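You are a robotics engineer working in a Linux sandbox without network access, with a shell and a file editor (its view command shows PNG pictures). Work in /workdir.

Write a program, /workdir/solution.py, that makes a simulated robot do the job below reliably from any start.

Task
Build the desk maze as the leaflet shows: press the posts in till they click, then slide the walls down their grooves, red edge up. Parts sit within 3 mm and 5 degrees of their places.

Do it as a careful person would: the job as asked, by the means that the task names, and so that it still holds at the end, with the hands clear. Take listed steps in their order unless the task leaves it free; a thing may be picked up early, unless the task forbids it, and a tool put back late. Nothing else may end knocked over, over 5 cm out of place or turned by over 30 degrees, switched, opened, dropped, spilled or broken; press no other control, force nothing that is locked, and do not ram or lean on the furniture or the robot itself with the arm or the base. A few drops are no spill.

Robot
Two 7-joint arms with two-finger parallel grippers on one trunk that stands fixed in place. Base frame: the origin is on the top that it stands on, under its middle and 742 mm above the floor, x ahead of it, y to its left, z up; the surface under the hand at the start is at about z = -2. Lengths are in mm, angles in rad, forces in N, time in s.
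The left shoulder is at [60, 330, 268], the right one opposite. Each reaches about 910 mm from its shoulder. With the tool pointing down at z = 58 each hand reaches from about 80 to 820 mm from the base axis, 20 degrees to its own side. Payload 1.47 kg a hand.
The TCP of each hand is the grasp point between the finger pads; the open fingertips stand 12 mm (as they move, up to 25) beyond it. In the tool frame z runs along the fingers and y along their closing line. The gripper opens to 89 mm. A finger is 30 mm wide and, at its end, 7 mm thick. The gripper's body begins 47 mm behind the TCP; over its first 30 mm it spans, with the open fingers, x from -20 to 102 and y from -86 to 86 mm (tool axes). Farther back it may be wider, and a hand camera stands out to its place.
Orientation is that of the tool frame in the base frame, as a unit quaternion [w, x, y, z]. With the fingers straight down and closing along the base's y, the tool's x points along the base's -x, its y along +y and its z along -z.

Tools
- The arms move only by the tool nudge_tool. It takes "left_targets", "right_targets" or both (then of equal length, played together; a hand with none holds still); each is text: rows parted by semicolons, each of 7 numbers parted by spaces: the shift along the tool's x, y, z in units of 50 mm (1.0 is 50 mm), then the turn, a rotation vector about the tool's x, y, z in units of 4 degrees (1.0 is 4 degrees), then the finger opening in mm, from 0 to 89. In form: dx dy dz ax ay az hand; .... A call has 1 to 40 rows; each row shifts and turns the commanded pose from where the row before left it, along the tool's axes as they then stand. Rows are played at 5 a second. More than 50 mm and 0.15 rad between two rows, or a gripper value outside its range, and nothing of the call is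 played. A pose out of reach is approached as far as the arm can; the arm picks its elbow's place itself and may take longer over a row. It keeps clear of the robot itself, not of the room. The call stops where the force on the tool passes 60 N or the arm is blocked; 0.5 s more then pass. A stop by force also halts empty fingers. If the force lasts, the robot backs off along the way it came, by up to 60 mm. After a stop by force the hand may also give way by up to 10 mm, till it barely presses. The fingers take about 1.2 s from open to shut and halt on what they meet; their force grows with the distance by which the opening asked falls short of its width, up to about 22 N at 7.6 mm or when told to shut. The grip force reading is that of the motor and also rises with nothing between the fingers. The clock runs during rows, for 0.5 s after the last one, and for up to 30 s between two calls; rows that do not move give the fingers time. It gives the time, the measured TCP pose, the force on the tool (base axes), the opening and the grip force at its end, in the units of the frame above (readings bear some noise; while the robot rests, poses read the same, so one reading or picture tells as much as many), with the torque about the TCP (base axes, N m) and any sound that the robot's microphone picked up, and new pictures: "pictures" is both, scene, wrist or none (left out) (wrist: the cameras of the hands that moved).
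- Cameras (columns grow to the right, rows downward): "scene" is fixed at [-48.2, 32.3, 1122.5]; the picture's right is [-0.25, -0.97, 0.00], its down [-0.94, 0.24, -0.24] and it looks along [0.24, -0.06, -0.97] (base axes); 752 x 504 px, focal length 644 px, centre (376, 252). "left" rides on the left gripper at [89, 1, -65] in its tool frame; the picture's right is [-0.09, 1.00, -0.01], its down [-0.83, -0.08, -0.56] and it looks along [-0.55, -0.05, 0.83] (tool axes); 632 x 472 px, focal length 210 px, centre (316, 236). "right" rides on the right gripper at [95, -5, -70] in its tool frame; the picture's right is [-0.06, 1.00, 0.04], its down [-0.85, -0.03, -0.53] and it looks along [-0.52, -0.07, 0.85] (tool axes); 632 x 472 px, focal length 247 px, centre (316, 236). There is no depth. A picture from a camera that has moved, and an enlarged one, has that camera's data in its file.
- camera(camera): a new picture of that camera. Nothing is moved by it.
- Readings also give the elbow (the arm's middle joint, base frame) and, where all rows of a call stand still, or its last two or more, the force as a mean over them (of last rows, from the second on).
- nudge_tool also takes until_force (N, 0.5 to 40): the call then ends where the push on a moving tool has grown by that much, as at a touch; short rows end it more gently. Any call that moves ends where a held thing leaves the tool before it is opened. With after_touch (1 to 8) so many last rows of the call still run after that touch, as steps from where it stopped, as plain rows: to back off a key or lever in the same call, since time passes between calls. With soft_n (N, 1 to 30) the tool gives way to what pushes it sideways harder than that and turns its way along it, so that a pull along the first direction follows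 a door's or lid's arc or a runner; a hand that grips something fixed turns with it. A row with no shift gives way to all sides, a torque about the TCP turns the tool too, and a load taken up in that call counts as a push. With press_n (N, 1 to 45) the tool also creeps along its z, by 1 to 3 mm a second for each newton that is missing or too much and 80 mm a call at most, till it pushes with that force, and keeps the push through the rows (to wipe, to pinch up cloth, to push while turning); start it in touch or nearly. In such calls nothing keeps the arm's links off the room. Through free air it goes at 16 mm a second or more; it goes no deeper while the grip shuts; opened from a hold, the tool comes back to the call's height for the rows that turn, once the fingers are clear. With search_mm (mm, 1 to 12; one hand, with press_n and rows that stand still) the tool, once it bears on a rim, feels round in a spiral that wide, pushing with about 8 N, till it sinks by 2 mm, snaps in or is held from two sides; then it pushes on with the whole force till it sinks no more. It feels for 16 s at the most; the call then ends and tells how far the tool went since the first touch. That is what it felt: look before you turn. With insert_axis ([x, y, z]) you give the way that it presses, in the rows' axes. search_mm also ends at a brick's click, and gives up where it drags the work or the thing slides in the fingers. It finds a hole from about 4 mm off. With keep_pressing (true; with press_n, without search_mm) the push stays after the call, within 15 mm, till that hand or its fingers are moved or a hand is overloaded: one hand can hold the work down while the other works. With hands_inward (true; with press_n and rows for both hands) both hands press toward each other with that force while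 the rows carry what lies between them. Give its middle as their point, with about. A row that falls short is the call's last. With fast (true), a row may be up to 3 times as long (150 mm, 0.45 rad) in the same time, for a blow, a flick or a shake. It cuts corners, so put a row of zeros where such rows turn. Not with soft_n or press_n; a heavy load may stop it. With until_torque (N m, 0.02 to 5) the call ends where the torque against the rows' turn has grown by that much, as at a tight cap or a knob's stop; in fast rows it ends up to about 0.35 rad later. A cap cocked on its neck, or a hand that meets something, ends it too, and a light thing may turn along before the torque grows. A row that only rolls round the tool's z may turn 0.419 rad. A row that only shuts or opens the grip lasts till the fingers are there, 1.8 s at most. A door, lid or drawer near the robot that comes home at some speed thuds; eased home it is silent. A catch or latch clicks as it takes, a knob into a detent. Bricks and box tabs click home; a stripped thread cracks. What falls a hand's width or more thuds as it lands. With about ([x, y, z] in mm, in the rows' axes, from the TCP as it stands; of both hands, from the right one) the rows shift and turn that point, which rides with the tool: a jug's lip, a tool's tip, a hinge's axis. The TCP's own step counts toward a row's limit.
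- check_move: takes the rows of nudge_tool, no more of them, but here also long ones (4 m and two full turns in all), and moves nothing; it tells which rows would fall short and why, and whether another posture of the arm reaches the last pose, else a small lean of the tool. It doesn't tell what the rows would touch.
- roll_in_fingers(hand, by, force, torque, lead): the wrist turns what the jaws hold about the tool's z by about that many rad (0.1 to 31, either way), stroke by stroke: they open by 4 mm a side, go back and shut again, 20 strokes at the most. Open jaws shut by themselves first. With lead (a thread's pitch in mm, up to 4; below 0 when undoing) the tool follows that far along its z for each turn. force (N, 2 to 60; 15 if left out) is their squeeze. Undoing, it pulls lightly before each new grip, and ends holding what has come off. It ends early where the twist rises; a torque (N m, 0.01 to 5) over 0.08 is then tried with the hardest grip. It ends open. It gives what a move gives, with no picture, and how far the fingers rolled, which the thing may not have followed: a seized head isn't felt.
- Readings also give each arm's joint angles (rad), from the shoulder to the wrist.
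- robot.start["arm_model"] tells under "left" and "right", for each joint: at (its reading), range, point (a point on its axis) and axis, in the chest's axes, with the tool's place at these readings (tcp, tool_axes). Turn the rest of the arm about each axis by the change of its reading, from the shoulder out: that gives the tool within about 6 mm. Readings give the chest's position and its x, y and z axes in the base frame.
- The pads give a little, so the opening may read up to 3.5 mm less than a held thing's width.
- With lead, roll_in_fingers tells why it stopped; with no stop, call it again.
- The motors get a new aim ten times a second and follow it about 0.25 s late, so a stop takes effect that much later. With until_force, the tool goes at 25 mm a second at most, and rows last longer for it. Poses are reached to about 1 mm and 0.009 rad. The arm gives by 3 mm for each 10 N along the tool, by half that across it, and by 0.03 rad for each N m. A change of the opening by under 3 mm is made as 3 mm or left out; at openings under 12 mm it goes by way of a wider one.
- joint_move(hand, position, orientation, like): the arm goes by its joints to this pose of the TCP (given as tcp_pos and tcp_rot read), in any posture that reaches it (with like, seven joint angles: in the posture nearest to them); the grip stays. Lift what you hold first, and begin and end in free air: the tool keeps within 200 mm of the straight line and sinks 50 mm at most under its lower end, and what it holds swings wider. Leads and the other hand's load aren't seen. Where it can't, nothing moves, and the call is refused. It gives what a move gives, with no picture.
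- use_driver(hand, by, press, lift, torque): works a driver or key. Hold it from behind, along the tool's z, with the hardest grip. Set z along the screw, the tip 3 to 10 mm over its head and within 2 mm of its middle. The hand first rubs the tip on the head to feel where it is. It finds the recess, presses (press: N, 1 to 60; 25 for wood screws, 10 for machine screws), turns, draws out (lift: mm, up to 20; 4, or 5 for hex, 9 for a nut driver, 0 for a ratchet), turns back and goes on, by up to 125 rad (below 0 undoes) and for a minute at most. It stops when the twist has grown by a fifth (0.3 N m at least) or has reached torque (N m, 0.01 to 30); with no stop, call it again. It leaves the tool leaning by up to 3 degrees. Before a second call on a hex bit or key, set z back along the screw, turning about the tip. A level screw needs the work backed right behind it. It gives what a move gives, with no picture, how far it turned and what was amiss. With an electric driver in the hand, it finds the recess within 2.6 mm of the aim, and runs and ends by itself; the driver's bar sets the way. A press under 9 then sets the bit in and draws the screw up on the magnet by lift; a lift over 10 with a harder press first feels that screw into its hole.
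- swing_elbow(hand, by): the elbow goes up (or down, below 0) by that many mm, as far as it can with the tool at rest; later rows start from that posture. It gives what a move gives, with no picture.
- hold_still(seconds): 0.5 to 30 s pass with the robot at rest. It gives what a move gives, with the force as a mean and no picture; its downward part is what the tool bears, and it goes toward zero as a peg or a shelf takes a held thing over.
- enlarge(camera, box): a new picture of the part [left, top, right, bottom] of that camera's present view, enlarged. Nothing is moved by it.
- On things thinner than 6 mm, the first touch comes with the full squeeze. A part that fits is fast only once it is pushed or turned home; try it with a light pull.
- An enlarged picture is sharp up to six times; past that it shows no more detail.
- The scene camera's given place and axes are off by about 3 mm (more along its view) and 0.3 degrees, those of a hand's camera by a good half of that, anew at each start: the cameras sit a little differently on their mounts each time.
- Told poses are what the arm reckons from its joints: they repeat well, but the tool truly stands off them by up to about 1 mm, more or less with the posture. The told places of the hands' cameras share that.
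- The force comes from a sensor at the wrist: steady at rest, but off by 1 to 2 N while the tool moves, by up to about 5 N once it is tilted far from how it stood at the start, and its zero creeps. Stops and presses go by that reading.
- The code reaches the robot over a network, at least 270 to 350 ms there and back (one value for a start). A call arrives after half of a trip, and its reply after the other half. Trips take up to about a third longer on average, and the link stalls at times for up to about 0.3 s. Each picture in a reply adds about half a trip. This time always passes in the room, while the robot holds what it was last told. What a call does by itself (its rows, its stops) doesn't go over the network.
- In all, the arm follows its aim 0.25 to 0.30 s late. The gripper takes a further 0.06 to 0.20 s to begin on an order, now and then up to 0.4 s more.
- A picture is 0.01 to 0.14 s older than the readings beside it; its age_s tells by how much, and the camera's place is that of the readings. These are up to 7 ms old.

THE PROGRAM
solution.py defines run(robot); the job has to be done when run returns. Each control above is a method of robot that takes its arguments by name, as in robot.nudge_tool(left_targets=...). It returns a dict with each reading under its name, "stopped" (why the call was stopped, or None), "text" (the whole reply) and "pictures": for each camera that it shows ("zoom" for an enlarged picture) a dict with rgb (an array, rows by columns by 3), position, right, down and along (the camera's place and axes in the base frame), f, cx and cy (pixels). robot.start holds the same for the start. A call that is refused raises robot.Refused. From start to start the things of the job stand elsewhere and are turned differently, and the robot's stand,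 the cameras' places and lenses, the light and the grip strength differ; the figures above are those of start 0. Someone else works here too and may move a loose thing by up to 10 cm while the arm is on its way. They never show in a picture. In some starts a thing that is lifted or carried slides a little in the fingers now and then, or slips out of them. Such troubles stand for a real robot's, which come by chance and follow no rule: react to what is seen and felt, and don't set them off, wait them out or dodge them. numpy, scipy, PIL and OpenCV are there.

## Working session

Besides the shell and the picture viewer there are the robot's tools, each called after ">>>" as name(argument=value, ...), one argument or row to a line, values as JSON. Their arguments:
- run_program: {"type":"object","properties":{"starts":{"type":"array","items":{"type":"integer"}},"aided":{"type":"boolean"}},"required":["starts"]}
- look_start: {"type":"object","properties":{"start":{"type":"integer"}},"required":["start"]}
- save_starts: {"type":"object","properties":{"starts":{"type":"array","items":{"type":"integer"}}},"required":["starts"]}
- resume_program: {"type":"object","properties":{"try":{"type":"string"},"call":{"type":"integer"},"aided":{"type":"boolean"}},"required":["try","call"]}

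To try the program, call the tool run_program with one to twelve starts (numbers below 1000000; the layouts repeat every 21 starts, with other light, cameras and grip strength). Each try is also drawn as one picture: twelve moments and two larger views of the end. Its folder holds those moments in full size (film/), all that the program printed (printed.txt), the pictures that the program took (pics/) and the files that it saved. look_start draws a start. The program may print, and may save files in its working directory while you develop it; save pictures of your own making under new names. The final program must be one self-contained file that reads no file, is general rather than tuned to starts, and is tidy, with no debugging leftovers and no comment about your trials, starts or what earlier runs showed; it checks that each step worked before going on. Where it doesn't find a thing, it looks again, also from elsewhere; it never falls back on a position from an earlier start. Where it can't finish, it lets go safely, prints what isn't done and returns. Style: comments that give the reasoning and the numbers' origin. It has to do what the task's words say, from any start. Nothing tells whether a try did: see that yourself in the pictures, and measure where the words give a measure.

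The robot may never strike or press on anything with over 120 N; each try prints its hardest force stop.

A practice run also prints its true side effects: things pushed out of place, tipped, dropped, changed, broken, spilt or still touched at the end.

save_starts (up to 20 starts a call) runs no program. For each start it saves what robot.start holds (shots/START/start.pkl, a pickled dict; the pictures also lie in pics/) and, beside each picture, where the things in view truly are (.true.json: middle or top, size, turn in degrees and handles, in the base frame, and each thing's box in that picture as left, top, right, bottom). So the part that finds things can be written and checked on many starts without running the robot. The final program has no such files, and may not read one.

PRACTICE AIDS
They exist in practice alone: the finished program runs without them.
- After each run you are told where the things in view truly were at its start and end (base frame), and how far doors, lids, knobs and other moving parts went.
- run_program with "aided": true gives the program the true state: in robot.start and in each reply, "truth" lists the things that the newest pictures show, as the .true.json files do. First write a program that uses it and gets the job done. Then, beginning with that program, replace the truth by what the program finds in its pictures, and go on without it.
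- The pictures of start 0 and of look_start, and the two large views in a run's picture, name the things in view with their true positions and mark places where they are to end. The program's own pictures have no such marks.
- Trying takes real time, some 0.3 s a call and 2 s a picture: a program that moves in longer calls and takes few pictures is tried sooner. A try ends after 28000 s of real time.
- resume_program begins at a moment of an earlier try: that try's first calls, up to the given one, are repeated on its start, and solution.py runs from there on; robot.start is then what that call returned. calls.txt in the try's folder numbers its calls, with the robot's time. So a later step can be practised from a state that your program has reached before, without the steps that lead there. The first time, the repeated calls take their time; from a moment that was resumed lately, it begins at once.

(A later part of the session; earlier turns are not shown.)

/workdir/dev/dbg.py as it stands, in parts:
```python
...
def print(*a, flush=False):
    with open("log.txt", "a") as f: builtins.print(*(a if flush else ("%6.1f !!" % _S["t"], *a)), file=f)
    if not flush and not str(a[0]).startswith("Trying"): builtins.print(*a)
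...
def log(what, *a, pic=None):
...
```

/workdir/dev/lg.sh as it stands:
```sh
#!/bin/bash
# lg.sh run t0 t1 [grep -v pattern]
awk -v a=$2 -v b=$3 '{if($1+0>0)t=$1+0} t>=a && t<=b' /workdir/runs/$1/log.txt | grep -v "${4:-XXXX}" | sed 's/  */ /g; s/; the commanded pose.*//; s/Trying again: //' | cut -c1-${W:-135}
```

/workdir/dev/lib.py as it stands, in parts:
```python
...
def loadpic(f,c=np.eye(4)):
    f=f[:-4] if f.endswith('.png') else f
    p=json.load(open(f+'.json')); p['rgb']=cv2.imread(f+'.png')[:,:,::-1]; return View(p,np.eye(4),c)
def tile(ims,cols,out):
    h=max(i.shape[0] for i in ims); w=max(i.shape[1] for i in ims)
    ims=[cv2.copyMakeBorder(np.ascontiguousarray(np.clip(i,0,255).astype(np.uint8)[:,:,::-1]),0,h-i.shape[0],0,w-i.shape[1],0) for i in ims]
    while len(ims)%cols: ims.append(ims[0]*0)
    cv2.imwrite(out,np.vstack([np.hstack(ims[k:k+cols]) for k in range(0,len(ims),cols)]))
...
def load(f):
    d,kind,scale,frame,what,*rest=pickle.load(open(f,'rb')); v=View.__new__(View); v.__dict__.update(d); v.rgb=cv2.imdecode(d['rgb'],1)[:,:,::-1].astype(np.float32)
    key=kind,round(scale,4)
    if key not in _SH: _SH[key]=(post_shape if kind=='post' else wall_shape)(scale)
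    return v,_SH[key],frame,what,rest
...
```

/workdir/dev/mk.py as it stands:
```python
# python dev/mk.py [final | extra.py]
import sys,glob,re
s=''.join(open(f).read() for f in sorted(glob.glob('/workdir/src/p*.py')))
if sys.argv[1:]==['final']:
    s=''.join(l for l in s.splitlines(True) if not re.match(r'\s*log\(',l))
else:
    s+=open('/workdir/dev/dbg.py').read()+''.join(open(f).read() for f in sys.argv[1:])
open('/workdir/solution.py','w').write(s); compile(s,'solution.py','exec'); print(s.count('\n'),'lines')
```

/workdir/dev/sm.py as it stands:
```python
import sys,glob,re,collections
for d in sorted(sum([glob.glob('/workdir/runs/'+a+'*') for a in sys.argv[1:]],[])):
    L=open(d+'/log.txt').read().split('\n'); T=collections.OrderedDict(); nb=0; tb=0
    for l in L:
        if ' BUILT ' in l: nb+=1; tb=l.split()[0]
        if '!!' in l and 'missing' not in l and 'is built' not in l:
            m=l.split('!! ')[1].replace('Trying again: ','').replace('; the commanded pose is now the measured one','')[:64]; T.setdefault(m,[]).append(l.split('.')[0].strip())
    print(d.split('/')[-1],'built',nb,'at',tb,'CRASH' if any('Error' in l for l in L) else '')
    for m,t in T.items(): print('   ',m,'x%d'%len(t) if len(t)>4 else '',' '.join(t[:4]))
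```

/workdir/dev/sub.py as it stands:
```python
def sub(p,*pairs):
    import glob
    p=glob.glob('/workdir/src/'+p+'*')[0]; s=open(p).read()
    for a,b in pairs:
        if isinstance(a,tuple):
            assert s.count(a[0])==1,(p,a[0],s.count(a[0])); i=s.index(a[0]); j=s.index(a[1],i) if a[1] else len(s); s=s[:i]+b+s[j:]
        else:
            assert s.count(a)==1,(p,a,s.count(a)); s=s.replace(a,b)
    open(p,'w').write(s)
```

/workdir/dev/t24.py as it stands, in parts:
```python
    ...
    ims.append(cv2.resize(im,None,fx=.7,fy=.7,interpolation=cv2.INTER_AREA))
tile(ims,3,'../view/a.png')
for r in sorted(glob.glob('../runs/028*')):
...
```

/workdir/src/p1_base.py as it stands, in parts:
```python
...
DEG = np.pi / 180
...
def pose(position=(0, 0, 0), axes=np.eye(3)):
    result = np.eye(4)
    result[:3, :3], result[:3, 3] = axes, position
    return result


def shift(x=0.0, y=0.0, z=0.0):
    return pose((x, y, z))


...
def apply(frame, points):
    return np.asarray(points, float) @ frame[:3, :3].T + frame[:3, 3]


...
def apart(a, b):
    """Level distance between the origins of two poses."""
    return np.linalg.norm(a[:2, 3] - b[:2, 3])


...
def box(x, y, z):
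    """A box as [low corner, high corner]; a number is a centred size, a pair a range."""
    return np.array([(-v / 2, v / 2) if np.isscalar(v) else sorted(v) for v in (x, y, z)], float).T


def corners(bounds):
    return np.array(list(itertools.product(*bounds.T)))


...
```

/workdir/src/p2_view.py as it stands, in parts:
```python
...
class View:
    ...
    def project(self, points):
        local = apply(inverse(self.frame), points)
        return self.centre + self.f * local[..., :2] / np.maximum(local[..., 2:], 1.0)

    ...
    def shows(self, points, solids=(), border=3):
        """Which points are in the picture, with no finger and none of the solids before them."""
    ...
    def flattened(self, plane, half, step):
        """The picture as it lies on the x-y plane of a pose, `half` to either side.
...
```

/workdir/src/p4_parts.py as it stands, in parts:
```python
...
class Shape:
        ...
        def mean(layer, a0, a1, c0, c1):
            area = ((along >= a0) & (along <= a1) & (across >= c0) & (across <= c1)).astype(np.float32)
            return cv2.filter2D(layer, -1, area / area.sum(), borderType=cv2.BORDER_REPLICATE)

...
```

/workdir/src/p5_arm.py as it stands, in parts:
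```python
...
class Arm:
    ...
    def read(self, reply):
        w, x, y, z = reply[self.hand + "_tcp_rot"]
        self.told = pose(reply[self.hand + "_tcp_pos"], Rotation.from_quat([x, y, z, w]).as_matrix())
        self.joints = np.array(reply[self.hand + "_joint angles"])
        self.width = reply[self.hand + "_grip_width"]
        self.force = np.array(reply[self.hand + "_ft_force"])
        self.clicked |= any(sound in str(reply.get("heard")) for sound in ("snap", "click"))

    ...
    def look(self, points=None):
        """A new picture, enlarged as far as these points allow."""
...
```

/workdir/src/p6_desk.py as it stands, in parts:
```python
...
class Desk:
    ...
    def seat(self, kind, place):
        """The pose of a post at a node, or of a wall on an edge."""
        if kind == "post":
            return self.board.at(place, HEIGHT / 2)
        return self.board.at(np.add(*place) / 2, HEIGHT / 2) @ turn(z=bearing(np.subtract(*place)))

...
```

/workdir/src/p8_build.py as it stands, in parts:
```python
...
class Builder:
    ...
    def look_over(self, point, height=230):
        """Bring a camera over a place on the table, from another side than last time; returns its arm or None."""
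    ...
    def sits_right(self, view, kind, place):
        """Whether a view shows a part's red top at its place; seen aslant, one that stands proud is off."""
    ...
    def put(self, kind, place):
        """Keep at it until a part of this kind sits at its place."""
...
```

>>> run_program(
  starts=[122,123,124,130,111,112,113,114],
)

```text
start 122: the program ran to its end; ended at 1373 s after 738 calls; force stops 0; side effects: none; picture: runs/031_start122/film.png
truly, at the start (base frame, mm): short wall middle [634.0, 306.0, 9.0], turned 59.0 degrees; short wall middle [179.0, -289.0, 9.0], turned -122.0 degrees; short wall middle [209.0, 296.0, 9.0], turned -97.0 degrees; short wall middle [256.0, -324.0, 9.0], turned 70.0 degrees; short wall middle [374.0, 141.0, 9.0], turned -51.0 degrees; short wall middle [105.0, -159.0, 9.0], turned 165.0 degrees; short wall middle [148.0, 200.0, 9.0], turned 138.0 degrees; short wall middle [310.0, -288.0, 9.0], turned -93.0 degrees; short wall middle [380.0, 405.0, 9.0], turned 49.0 degrees; short wall middle [430.0, -289.0, 9.0], turned -90.0 degrees; short wall middle [580.0, 341.0, 9.0], turned 69.0 degrees; short wall middle [501.0, -331.0, 9.0], turned -11.0 degrees; grooved post middle [469.0, 144.0, -2.0], turned -10.0 degrees; grooved post middle [298.0, 147.0, -2.0], turned 31.0 degrees; grooved post middle [524.0, 173.0, -2.0], turned 141.0 degrees; grooved post middle [271.0, 291.0, -2.0], turned 49.0 degrees
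truly, at the end (base frame, mm): short wall middle [270.0, 40.0, 24.0], turned 80.0 degrees; short wall middle [239.0, -137.0, 24.0], turned -100.0 degrees; short wall middle [255.0, -48.0, 24.0], turned -100.0 degrees; short wall middle [322.0, 78.0, 24.0], turned 170.0 degrees; short wall middle [449.0, 10.0, 24.0], turned -100.0 degrees; short wall middle [365.0, -206.0, 24.0], turned 170.0 degrees; short wall middle [275.0, -190.0, 24.0], turned 170.0 degrees; short wall middle [307.0, -12.0, 24.0], turned -10.0 degrees; short wall middle [381.0, -117.0, 24.0], turned -10.0 degrees; short wall middle [433.0, -79.0, 24.0], turned -100.0 degrees; short wall middle [418.0, -169.0, 24.0], turned 80.0 degrees; short wall middle [412.0, 62.0, 24.0], turned -10.0 degrees; grooved post middle [351.0, -19.0, 21.0], turned 170.0 degrees; grooved post middle [367.0, 70.0, 21.0], turned 170.0 degrees; grooved post middle [336.0, -109.0, 21.0], turned 170.0 degrees; grooved post middle [320.0, -198.0, 21.0], turned 170.0 degrees
The maze is built.

start 123: the program ran to its end; ended at 1418 s after 782 calls; force stops 0; side effects: none; picture: runs/031_start123/film.png
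truly, at the start (base frame, mm): short wall middle [133.0, 176.0, 12.0], turned 91.0 degrees; short wall middle [379.0, -428.0, 12.0], turned -53.0 degrees; short wall middle [470.0, 517.0, 12.0], turned 82.0 degrees; short wall middle [576.0, -258.0, 12.0], turned 65.0 degrees; short wall middle [236.0, 329.0, 12.0], turned 131.0 degrees; short wall middle [354.0, 310.0, 12.0], turned -106.0 degrees; short wall middle [177.0, -398.0, 12.0], turned 8.0 degrees; short wall middle [422.0, 308.0, 12.0], turned -108.0 degrees; short wall middle [271.0, -240.0, 12.0], turned 23.0 degrees; short wall middle [586.0, 382.0, 12.0], turned -68.0 degrees; short wall middle [587.0, -355.0, 12.0], turned -111.0 degrees; grooved post middle [587.0, 261.0, 1.0], turned 88.0 degrees; grooved post middle [522.0, 110.0, -1.0], turned -42.0 degrees; grooved post middle [222.0, 230.0, -1.0], turned 44.0 degrees; grooved post middle [503.0, 421.0, -1.0], turned -73.0 degrees; grooved post middle [153.0, -23.0, -1.0], turned 115.0 degrees
truly, at the end (base frame, mm): short wall middle [267.0, -60.0, 28.0], turned 88.0 degrees; short wall middle [416.0, -15.0, 28.0], turned -2.0 degrees; short wall middle [464.0, -66.0, 28.0], turned 89.0 degrees; short wall middle [322.0, 185.0, 28.0], turned 179.0 degrees; short wall middle [414.0, -114.0, 28.0], turned -2.0 degrees; short wall middle [421.0, 182.0, 28.0], turned -1.0 degrees; short wall middle [320.0, 85.0, 28.0], turned 179.0 degrees; short wall middle [269.0, 38.0, 28.0], turned 89.0 degrees; short wall middle [469.0, 132.0, 28.0], turned -91.0 degrees; short wall middle [466.0, 33.0, 28.0], turned 89.0 degrees; short wall middle [314.0, -111.0, 28.0], turned 179.0 degrees; short wall middle [272.0, 137.0, 28.0], turned -92.0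 degrees; grooved post middle [465.0, -16.0, 24.0], turned 179.0 degrees; grooved post middle [364.0, -112.0, 24.0], turned 179.0 degrees; grooved post middle [366.0, -14.0, 24.0], turned 179.0 degrees; grooved post middle [369.0, 85.0, 24.0], turned 178.0 degrees
A wall has slipped out of the left hand.
The maze is built.

start 124: the program ran to its end; ended at 1413 s after 745 calls; force stops 0; side effects: none; picture: runs/031_start124/film.png
truly, at the start (base frame, mm): short wall middle [228.0, 292.0, 12.0], turned -162.0 degrees; short wall middle [463.0, -183.0, 12.0], turned 123.0 degrees; short wall middle [102.0, 150.0, 12.0], turned -23.0 degrees; short wall middle [333.0, -178.0, 12.0], turned 137.0 degrees; short wall middle [446.0, 296.0, 12.0], turned -79.0 degrees; short wall middle [117.0, -55.0, 12.0], turned 112.0 degrees; short wall middle [113.0, 462.0, 12.0], turned -180.0 degrees; short wall middle [379.0, -442.0, 12.0], turned 34.0 degrees; short wall middle [308.0, 313.0, 12.0], turned -113.0 degrees; short wall middle [227.0, -250.0, 12.0], turned 77.0 degrees; short wall middle [479.0, 393.0, 12.0], turned 84.0 degrees; short wall middle [515.0, -397.0, 12.0], turned -29.0 degrees; grooved post middle [214.0, 361.0, -1.0], turned -178.0 degrees; grooved post middle [374.0, 468.0, 2.0], turned 89.0 degrees; grooved post middle [387.0, 375.0, -1.0], turned 4.0 degrees; grooved post middle [401.0, 276.0, -1.0], turned 21.0 degrees
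truly, at the end (base frame, mm): short wall middle [356.0, 218.0, 30.0], turned -174.0 degrees; short wall middle [253.0, 209.0, 30.0], turned -174.0 degrees; short wall middle [218.0, 48.0, 30.0], turned -84.0 degrees; short wall middle [378.0, 13.0, 30.0], turned -174.0 degrees; short wall middle [425.0, 70.0, 30.0], turned -84.0 degrees; short wall middle [207.0, 151.0, 30.0], turned 96.0 degrees; short wall middle [229.0, -56.0, 30.0], turned -84.0 degrees; short wall middle [414.0, 173.0, 30.0], turned 96.0 degrees; short wall middle [265.0, 105.0, 30.0], turned -174.0 degrees; short wall middle [388.0, -91.0, 30.0], turned -174.0 degrees; short wall middle [436.0, -34.0, 30.0], turned 96.0 degrees; short wall middle [285.0, -102.0, 30.0], turned 6.0 degrees; grooved post middle [337.0, -97.0, 25.0], turned -174.0 degrees; grooved post middle [430.0, 17.0, 25.0], turned -174.0 degrees; grooved post middle [223.0, -4.0, 25.0], turned -174.0 degrees; grooved post middle [326.0, 7.0, 25.0], turned -174.0 degrees
The maze is built.

start 130: the program ran to its end; ended at 1433 s after 784 calls; force stops 0; side effects: none; picture: runs/031_start130/film.png
truly, at the start (base frame, mm): short wall middle [573.0, 297.0, 19.0], turned -49.0 degrees; short wall middle [63.0, -115.0, 19.0], turned 61.0 degrees; short wall middle [554.0, 433.0, 19.0], turned 112.0 degrees; short wall middle [408.0, -296.0, 19.0], turned -8.0 degrees; short wall middle [454.0, 201.0, 19.0], turned 9.0 degrees; short wall middle [114.0, -257.0, 19.0], turned 168.0 degrees; short wall middle [358.0, 196.0, 19.0], turned -49.0 degrees; short wall middle [236.0, -321.0, 19.0], turned 155.0 degrees; short wall middle [226.0, 398.0, 19.0], turned 134.0 degrees; short wall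 middle [472.0, -20.0, 19.0], turned -95.0 degrees; short wall middle [71.0, 165.0, 19.0], turned -10.0 degrees; short wall middle [345.0, -527.0, 19.0], turned 128.0 degrees; grooved post middle [449.0, 244.0, 6.0], turned 25.0 degrees; grooved post middle [81.0, 55.0, 6.0], turned -47.0 degrees; grooved post middle [116.0, 236.0, 6.0], turned 91.0 degrees; grooved post middle [240.0, 269.0, 6.0], turned 45.0 degrees
truly, at the end (base frame, mm): short wall middle [296.0, 123.0, 36.0], turned -9.0 degrees; short wall middle [350.0, -194.0, 36.0], turned -8.0 degrees; short wall middle [407.0, -152.0, 36.0], turned 81.0 degrees; short wall middle [439.0, 48.0, 36.0], turned 81.0 degrees; short wall middle [424.0, -52.0, 36.0], turned 81.0 degrees; short wall middle [206.0, -120.0, 36.0], turned 81.0 degrees; short wall middle [280.0, 23.0, 36.0], turned -9.0 degrees; short wall middle [248.0, -178.0, 36.0], turned 171.0 degrees; short wall middle [397.0, 107.0, 36.0], turned 171.0 degrees; short wall middle [222.0, -20.0, 36.0], turned 81.0 degrees; short wall middle [238.0, 80.0, 36.0], turned 81.0 degrees; short wall middle [365.0, -93.0, 36.0], turned 171.0 degrees; grooved post middle [214.0, -70.0, 32.0], turned 171.0 degrees; grooved post middle [415.0, -102.0, 32.0], turned 171.0 degrees; grooved post middle [347.0, 115.0, 32.0], turned 171.0 degrees; grooved post middle [299.0, -187.0, 32.0], turned 171.0 degrees
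The maze is built.

start 111: the program ran to its end; ended at 1532 s after 834 calls; force stops 0; side effects: none; picture: runs/031_start111/film.png
truly, at the start (base frame, mm): short wall middle [357.0, 285.0, 16.0], turned 124.0 degrees; short wall middle [459.0, -342.0, 16.0], turned 67.0 degrees; short wall middle [258.0, 441.0, 16.0], turned 91.0 degrees; short wall middle [84.0, 120.0, 16.0], turned -89.0 degrees; short wall middle [155.0, -237.0, 16.0], turned -13.0 degrees; short wall middle [405.0, 499.0, 16.0], turned 106.0 degrees; short wall middle [264.0, -428.0, 16.0], turned -127.0 degrees; short wall middle [468.0, 290.0, 16.0], turned 82.0 degrees; short wall middle [453.0, -193.0, 16.0], turned -74.0 degrees; short wall middle [574.0, 351.0, 16.0], turned 179.0 degrees; short wall middle [532.0, -220.0, 16.0], turned 26.0 degrees; grooved post middle [329.0, 483.0, 4.0], turned -39.0 degrees; grooved post middle [239.0, 303.0, 4.0], turned 44.0 degrees; grooved post middle [608.0, 423.0, 4.0], turned 152.0 degrees; grooved post middle [187.0, -349.0, 4.0], turned 34.0 degrees; grooved post middle [491.0, -88.0, 4.0], turned -157.0 degrees
truly, at the end (base frame, mm): short wall middle [307.0, 89.0, 32.0], turned 175.0 degrees; short wall middle [445.0, 29.0, 32.0], turned 85.0 degrees; short wall middle [453.0, 123.0, 32.0], turned 85.0 degrees; short wall middle [255.0, 45.0, 32.0], turned 85.0 degrees; short wall middle [263.0, 140.0, 32.0], turned -95.0 degrees; short wall middle [247.0, -49.0, 32.0], turned 85.0 degrees; short wall middle [393.0, -15.0, 32.0], turned -5.0 degrees; short wall middle [410.0, 175.0, 32.0], turned -6.0 degrees; short wall middle [436.0, -67.0, 32.0], turned 84.0 degrees; short wall middle [315.0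, 184.0, 32.0], turned -5.0 degrees; short wall middle [290.0, -101.0, 32.0], turned 175.0 degrees; short wall middle [383.0, -109.0, 32.0], turned 175.0 degrees; grooved post middle [259.0, 93.0, 28.0], turned 175.0 degrees; grooved post middle [337.0, -105.0, 28.0], turned 174.0 degrees; grooved post middle [251.0, -2.0, 28.0], turned 174.0 degrees; grooved post middle [345.0, -10.0, 28.0], turned 175.0 degrees
A post has slipped out of the right hand.
A wall has slipped out of the left hand.
The maze is built.

start 112: the program ran to its end; ended at 1554 s after 822 calls; force stops 0; side effects: none; picture: runs/031_start112/film.png
truly, at the start (base frame, mm): short wall middle [214.0, 360.0, 14.0], turned -174.0 degrees; short wall middle [189.0, -221.0, 14.0], turned 169.0 degrees; short wall middle [128.0, 200.0, 14.0], turned 151.0 degrees; short wall middle [599.0, -257.0, 14.0], turned -175.0 degrees; short wall middle [185.0, -30.0, 14.0], turned 97.0 degrees; short wall middle [314.0, -128.0, 14.0], turned -58.0 degrees; short wall middle [556.0, -124.0, 14.0], turned -23.0 degrees; short wall middle [139.0, 457.0, 14.0], turned 153.0 degrees; short wall middle [137.0, -118.0, 14.0], turned -153.0 degrees; short wall middle [437.0, 415.0, 14.0], turned -64.0 degrees; short wall middle [319.0, -344.0, 14.0], turned 148.0 degrees; grooved post middle [168.0, 292.0, 2.0], turned 138.0 degrees; grooved post middle [429.0, 558.0, 2.0], turned -87.0 degrees; grooved post middle [473.0, 454.0, 2.0], turned 177.0 degrees; grooved post middle [203.0, 405.0, 2.0], turned -9.0 degrees; grooved post middle [363.0, -99.0, 2.0], turned 112.0 degrees
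truly, at the end (base frame, mm): short wall middle [424.0, -13.0, 31.0], turned -170.0 degrees; short wall middle [237.0, 205.0, 31.0], turned 100.0 degrees; short wall middle [270.0, 10.0, 31.0], turned 100.0 degrees; short wall middle [373.0, 278.0, 31.0], turned -170.0 degrees; short wall middle [447.0, 141.0, 31.0], turned 100.0 degrees; short wall middle [430.0, 238.0, 31.0], turned -80.0 degrees; short wall middle [407.0, 84.0, 31.0], turned 10.0 degrees; short wall middle [327.0, -30.0, 31.0], turned 10.0 degrees; short wall middle [253.0, 108.0, 31.0], turned 100.0 degrees; short wall middle [277.0, 262.0, 31.0], turned 9.0 degrees; short wall middle [464.0, 44.0, 31.0], turned -80.0 degrees; short wall middle [293.0, 165.0, 31.0], turned -170.0 degrees; grooved post middle [375.0, -21.0, 27.0], turned -170.0 degrees; grooved post middle [325.0, 270.0, 27.0], turned -170.0 degrees; grooved post middle [342.0, 173.0, 27.0], turned -170.0 degrees; grooved post middle [358.0, 76.0, 27.0], turned -170.0 degrees
A post has slipped out of the right hand.
A wall has slipped out of the right hand.
The maze is built.

start 113: the program ran to its end; ended at 1239 s after 698 calls; force stops 0; side effects: none; picture: runs/031_start113/film.png
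truly, at the start (base frame, mm): short wall middle [205.0, 463.0, 10.0], turned 115.0 degrees; short wall middle [87.0, -209.0, 10.0], turned -158.0 degrees; short wall middle [488.0, 510.0, 10.0], turned -115.0 degrees; short wall middle [570.0, -203.0, 10.0], turned 41.0 degrees; short wall middle [192.0, 123.0, 10.0], turned -95.0 degrees; short wall middle [113.0, -89.0, 10.0], turned -5.0 degrees; short wall middle [386.0, 389.0, 10.0], turned -6.0 degrees; short wall middle [190.0, -296.0, 10.0], turned 127.0 degrees; short wall middle [321.0, 597.0, 10.0], turned 11.0 degrees; short wall middle [304.0, -123.0, 10.0], turned 83.0 degrees; short wall middle [550.0, 425.0, 10.0], turned -177.0 degrees; short wall middle [139.0, 100.0, 10.0], turned 92.0 degrees; grooved post middle [251.0, 296.0, -2.0], turned 127.0 degrees; grooved post middle [212.0, 369.0, -2.0], turned -121.0 degrees; grooved post middle [117.0, 185.0, -2.0], turned -128.0 degrees; grooved post middle [459.0, 303.0, -2.0], turned 150.0 degrees
truly, at the end (base frame, mm): short wall middle [257.0, 190.0, 25.0], turned -88.0 degrees; short wall middle [265.0, 3.0, 25.0], turned 92.0 degrees; short wall middle [314.0, -41.0, 25.0], turned -177.0 degrees; short wall middle [407.0, -37.0, 25.0], turned -178.0 degrees; short wall middle [403.0, 56.0, 25.0], turned 3.0 degrees; short wall middle [301.0, 239.0, 25.0], turned 2.0 degrees; short wall middle [448.0, 105.0, 25.0], turned -87.0 degrees; short wall middle [261.0, 96.0, 25.0], turned 93.0 degrees; short wall middle [452.0, 11.0, 25.0], turned -87.0 degrees; short wall middle [444.0, 199.0, 25.0], turned 92.0 degrees; short wall middle [394.0, 243.0, 25.0], turned -178.0 degrees; short wall middle [305.0, 145.0, 25.0], turned -178.0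 degrees; grooved post middle [446.0, 152.0, 22.0], turned -178.0 degrees; grooved post middle [450.0, 58.0, 22.0], turned -178.0 degrees; grooved post middle [361.0, -39.0, 22.0], turned -179.0 degrees; grooved post middle [357.0, 54.0, 22.0], turned -177.0 degrees
The maze is built.

start 114: the program ran to its end; ended at 1360 s after 730 calls; force stops 0; side effects: none; picture: runs/031_start114/film.png
truly, at the start (base frame, mm): short wall middle [264.0, 288.0, 13.0], turned -64.0 degrees; short wall middle [448.0, -185.0, 13.0], turned -11.0 degrees; short wall middle [168.0, 298.0, 13.0], turned -9.0 degrees; short wall middle [421.0, -295.0, 13.0], turned 3.0 degrees; short wall middle [529.0, 329.0, 13.0], turned -72.0 degrees; short wall middle [152.0, -272.0, 13.0], turned 97.0 degrees; short wall middle [350.0, 492.0, 13.0], turned -153.0 degrees; short wall middle [124.0, -51.0, 13.0], turned 97.0 degrees; short wall middle [402.0, 273.0, 13.0], turned 101.0 degrees; short wall middle [421.0, -250.0, 13.0], turned 6.0 degrees; short wall middle [466.0, 347.0, 13.0], turned -82.0 degrees; short wall middle [534.0, -129.0, 13.0], turned -84.0 degrees; grooved post middle [458.0, 250.0, 0.0], turned 149.0 degrees; grooved post middle [200.0, 451.0, 0.0], turned 131.0 degrees; grooved post middle [157.0, 390.0, 0.0], turned 178.0 degrees; grooved post middle [146.0, 194.0, 0.0], turned 15.0 degrees
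truly, at the end (base frame, mm): short wall middle [325.0, -146.0, 30.0], turned -174.0 degrees; short wall middle [291.0, 159.0, 30.0], turned 6.0 degrees; short wall middle [246.0, 103.0, 30.0], turned -84.0 degrees; short wall middle [450.0, 126.0, 30.0], turned 96.0 degrees; short wall middle [393.0, 171.0, 30.0], turned -174.0 degrees; short wall middle [258.0, 2.0, 30.0], turned 97.0 degrees; short wall middle [302.0, 59.0, 30.0], turned -174.0 degrees; short wall middle [426.0, -134.0, 30.0], turned -174.0 degrees; short wall middle [416.0, -32.0, 30.0], turned 6.0 degrees; short wall middle [461.0, 24.0, 30.0], turned 96.0 degrees; short wall middle [472.0, -77.0, 30.0], turned -84.0 degrees; short wall middle [269.0, -99.0, 30.0], turned -84.0 degrees; grooved post middle [354.0, 64.0, 26.0], turned -173.0 degrees; grooved post middle [376.0, -139.0, 26.0], turned 96.0 degrees; grooved post middle [455.0, 75.0, 26.0], turned 97.0 degrees; grooved post middle [252.0, 53.0, 26.0], turned -174.0 degrees
The maze is built.
```

```bash
cd /workdir/dev; cp -r ../src ../src_bak4; python sm.py 031; grep -c "set down" ../runs/031*/log.txt | tr '\n' ' '; grep "drag" ../runs/031*/log.txt | cut -c9-120; python -c "
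import cv2; print(cv2.imread('../runs/031_start122/film.png').shape)"
```

```text
031_start111 built 20 at 1527.2 
    stopped (right hand): the held thing left the tool  149
    A post has slipped out of the right hand.  150
    the fingers have missed the post  264
    there is no post where one was seen x5 341 432 514 625
    stopped in row 5 (left hand): the held thing left the tool  1161
    A wall has slipped out of the left hand.  1162
031_start112 built 20 at 1548.6 
    stopped (right hand): the held thing left the tool  438
    A post has slipped out of the right hand.  440
    the fingers came down on something  844
    stopped in row 4 (right hand): the held thing left the tool  1237
    A wall has slipped out of the right hand.  1239
031_start113 built 20 at 1234.1 
031_start114 built 20 at 1355.2 
    the wall has turned in the fingers  1169 1201
    the wall in the left hand is not to be made out  1179
031_start122 built 20 at 1368.3 
    the fingers have missed the post  204
    there is no post where one was seen  556
031_start123 built 20 at 1413.2 
    the fingers have missed the post  192
    there is no post where one was seen  328 408
    stopped (left hand): the held thing left the tool  1074
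    A wall has slipped out of the left hand.  1075
031_start124 built 20 at 1408.2 
031_start130 built 20 at 1428.0 
    the left arm finds no way  350
    the left hand fell short  373
    the right hand cannot get down to a post  473 625
../runs/031_start111/log.txt:2 ../runs/031_start112/log.txt:2 ../runs/031_start113/log.txt:0 ../runs/031_start114/log.txt:2 ../runs/031_start122/log.txt:2 ../runs/031_start123/log.txt:1 ../runs/031_start124/log.txt:1 ../runs/031_start130/log.txt:4 031_start122/log.txt: 644.9 drag [44.2 -239.9 -2.35] [-2.57 29.9 0.00] right 
031_start122/log.txt: 665.6 dragged [-2.19 28.4 -0.56] [1.50 -2.40 10.3] 
(1000, 1280, 3)
```

View /workdir/runs/031_start122/film.png

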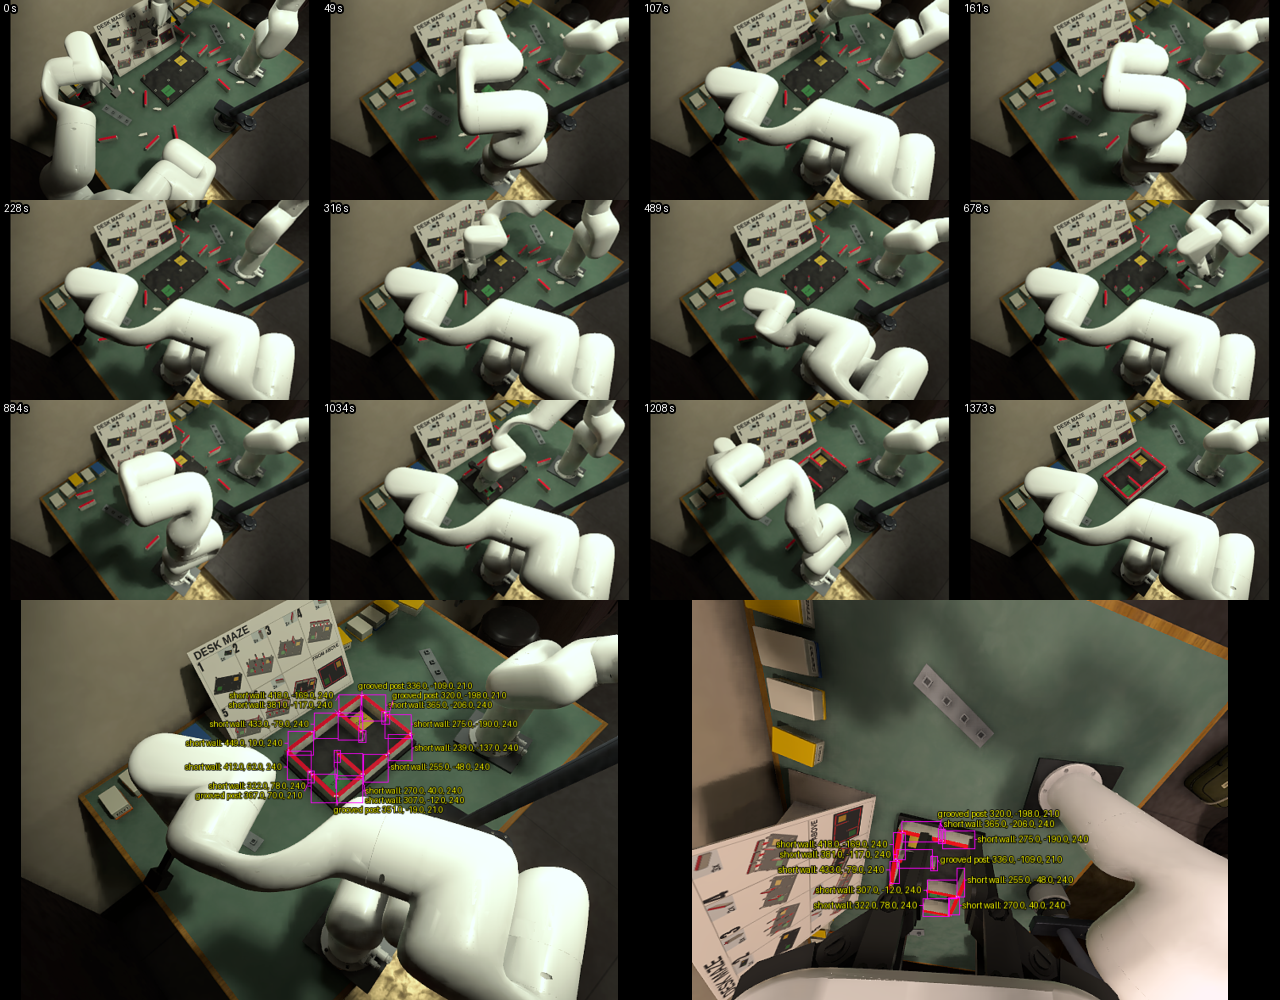

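```bash
cd /workdir/dev; cat > t26.py <<'E'
exec(open('lib.py').read())
ims=[]
for r in sorted(glob.glob('../runs/031*'))+['../runs/028_start100']:
    D=pickle.load(open(sorted(glob.glob(r+'/state*'))[0],'rb')); sh,b=D['leaflet']; best=None
    for f in sorted(glob.glob(r+'/pics/*.png'))[:22]:
        if 'zoom' in f or 'scene' in f: continue
        v=loadpic(f); P=apply(sh,corners(box(b[:,0],(0,290),0)))
        if v.shows(P,border=0).mean()>.7:
            a=cv2.contourArea(cv2.convexHull(v.project(P).astype(np.float32)))
            if best is None or a>best[0]: best=a,v
    im=best[1].flattened(sh@shift(b[:,0].mean(),150),(225,155),0.87)[0][::-1]; im=np.ascontiguousarray(im*230/np.percentile(im,90)); cv2.putText(im,r[-3:],(400,30),0,0.8,(0,0,255),2); ims.append(im)
tile(ims,3,'../view/a.png')
E
python t26.py
```

```text
(no output)
```

View /workdir/view/a.png

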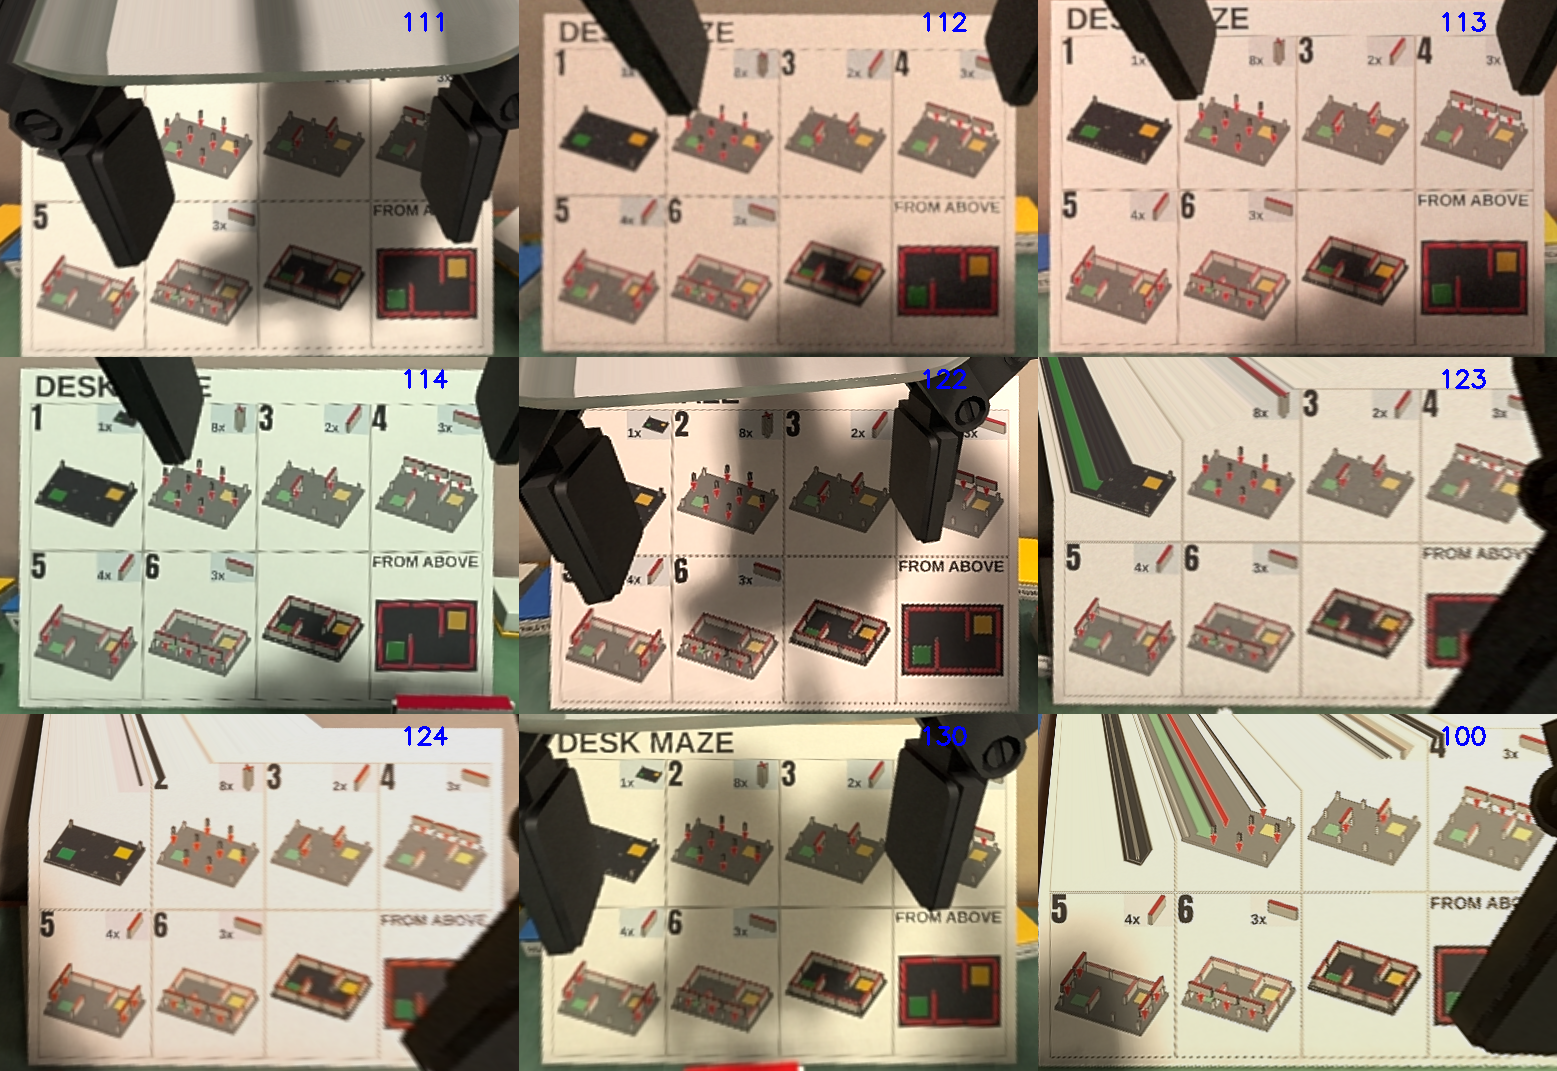

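```bash
cd /workdir/dev; W=190 ./lg.sh 031_start130 335 375; echo; W=150 ./lg.sh 031_start130 455 474; echo; W=150 ./lg.sh 031_start114 1150 1240 "tops\|near\|settled"; echo; W=150 ./lg.sh 031_start122 185 206;  W=150 ./lg.sh 031_start112 825 846
```

```text
 337.1 lowered [0.54 0.17 1.28] [-0.90 -0.10 -0.20] 
 339.0 pressed 18.00 True [0.06 0.14 0.08] [-4.20 -3.40 13.9] 
 342.8 sits [0.32 -0.08 -0.32] 
 342.8 BUILT post (0,1) 
 342.8 fetch post [237.9 271.0 6.48] left 3.87 (False,0,0.26,0.00,-19,6.00) 0 [-0.97 -1.50 0.88 2.91 0.96 1.90 -2.87] 
 350.9 refused it found no way there; nothing moved [-0.27 -0.81 0.00 2.49 0.01 1.45 1.30] [-0.97 -1.50 0.88 2.91 0.96 1.90 -2.87] [232.1 260.0 139.7] 
 350.9 !! the left arm finds no way
 350.9 fetch post [78.4 51.1 6.48] left 12.03 (True,1,-0.44,0.00,0,6.00) 0 [1.33 -0.80 -0.09 3.04 0.47 0.71 1.80] 
 360.8 examine post [77.4 57.4 6.53] [-2.99 6.34 0.05] [-1.00 0.00 0.00] 0.77 d014
 360.8 take left 11.44 (True,1,-0.44,0.00,0,6.00) 0 
 >> left hand out of reach, approached as far as the arm can: row 2 (row 2: the arm would meet the robot's body; short by 5.0 mm and 0.0 rad)
 373.1 !! the left hand fell short
 375.0 fetch post [485.5 -428.8 6.48] right 5.37 (False,0,0.00,0.00,15,6.00) 0 [-0.20 -0.02 0.00 2.34 -0.00 0.83 0.84] 

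 459.8 examine post [139.1 -414.6 6.47] [-0.17 1.18 -0.02] [-1.00 -0.00 0.00] 0.80 d019
 459.8 fetch post [139.1 -414.6 6.47] right 9.50 (False,1,0.61,0.00,-8,6.00) 0 [-0.35 -0.86 0.38 2.98 -0.10 1.46 2.46] 
 467.9 examine post [138.7 -413.7 6.53] [-0.36 0.83 0.06] [-1.00 -0.01 -0.00] 0.85 d020
 467.9 take right 8.51 (False,1,0.61,0.00,-8,6.00) 0 
 473.8 !! the right hand cannot get down to a post
 473.8 fetch post [265.1 -283.0 6.48] right 3.27 (False,0,0.14,0.00,-19,6.00) 0 [0.77 -0.94 -0.51 2.93 -0.48 1.27 2.93] 

1161.4 gripped 0.46 12.90 12.78 [0.81 -0.05 -0.25] 
1169.1 inspect wall [0.08 0.29 -0.04] [0.01 0.00 0.02] 0.00 d064
1169.1 SLID wall [1.03 0.19 6.21] [-0.02 36.7 0.06] 0.65 d065
1169.1 !! the wall has turned in the fingers
1179.0 inspect wall [0.32 -0.68 -0.03] [-0.03 -0.12 0.04] 0.44 d066
1179.0 !! the wall in the left hand is not to be made out
1182.8 inspect wall [0.36 -0.69 -0.04] [-0.04 -0.15 0.07] 0.45 d067
1191.0 taken 12.90 [-0.19 -0.44 0.11] [0.01 0.11 -0.11] 
1201.4 inspect wall [-0.18 0.18 -0.31] [-0.01 -0.27 -0.02] 0.40 d068
1201.4 SLID wall [-6.03 0.41 9.87] [-0.02 -14.9 0.00] 0.88 d069
1201.4 !! the wall has turned in the fingers
1204.1 set down [170.5 40.6 54.4] 
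1216.0 fetch wall [154.8 40.2 13.0] left 0.61 (False,1,0.00,0.00,0,6.00) 0 [1.25 -0.43 -0.00 2.75 0.00 0.82 1.25] 
1223.8 examine wall [154.3 41.4 13.1] [0.07 -0.26 0.06] [-0.00 -0.01 1.00] 0.89 d070
1223.8 take left 0.61 (False,1,0.00,0.00,0,6.00) 0 
1236.8 gripped 0.47 12.90 12.78 [-0.23 0.04 0.46] 

 188.4 examine post [294.0 -560.4 -2.32] [-1.04 2.36 0.04] [-1.00 0.00 0.00] 0.85 d006
 188.4 take right 0.72 (False,0,0.00,0.00,-19,6.00) 0 
 201.9 gripped 0.07 0.00 11.33 [-0.07 -0.23 -0.00] 
 204.2 !! the fingers have missed the post
 829.2 examine post [456.9 -207.3 6.52] [-0.67 0.39 0.08] [-0.88 0.48 0.01] 0.85 d057
 829.2 take right 1.72 (False,1,0.00,0.00,-15,6.00) 0 
 844.2 !! the fingers came down on something
```

```bash
cd /workdir/dev; cat > ed.py <<'E'
from sub import sub
sub('p8',("np.arange(-36, 37, 6) * DEG]","np.arange(-60, 61, 6) * DEG]"),
("""    def build(self):
""","""    def review(self):
        \"\"\"Look the maze over from up to five sides; returns the walls that never show at their places.\"\"\"
        amiss = self.plan
        for _ in range(5):
            if amiss and (arm := self.look_over(self.desk.board.frame[:3, 3], 200)):
                view = arm.look()
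                amiss = [edge for edge in amiss if not self.sits_right(view, "wall", edge)]
                log("review", amiss)
        return amiss

    def build(self):
"""),
("""            self.put("wall", edge)

    def finish""","""            self.put("wall", edge)
        for edge in self.review():  # walls are not locked in, so a later step may have knocked one out
            self.desk.built["wall"].remove(edge)
            self.losses.append(self.desk.seat("wall", edge)[:3, 3])
            self.put("wall", edge)

    def finish"""))
sub('p7',("""            spots.append((max(60 - room[tuple(cell)], 0) / 6 + awkward / 20 + apart(pose(point), arm.tool) / 500, *point))
""","""            narrow = max(60 - room[tuple(cell)], 0)
            spots.append((narrow / 6 + awkward / 20 + apart(pose(point), arm.tool) / 500, *point))
"""))
E
python ed.py; python mk.py final; python chk.py; python mk.py
```

```text
2047 lines
unused globals []
unknown attrs ['HALF', 'Refused', 'STEP', '_replace', 'arm', 'askew', 'camera', 'check_move', 'endwise', 'enlarge', 'gap', 'hover', 'joint_move', 'lean', 'nudge_tool', 'start', 'x']
unused defs ['__init__', 'run']
long lines []
2155 lines
```

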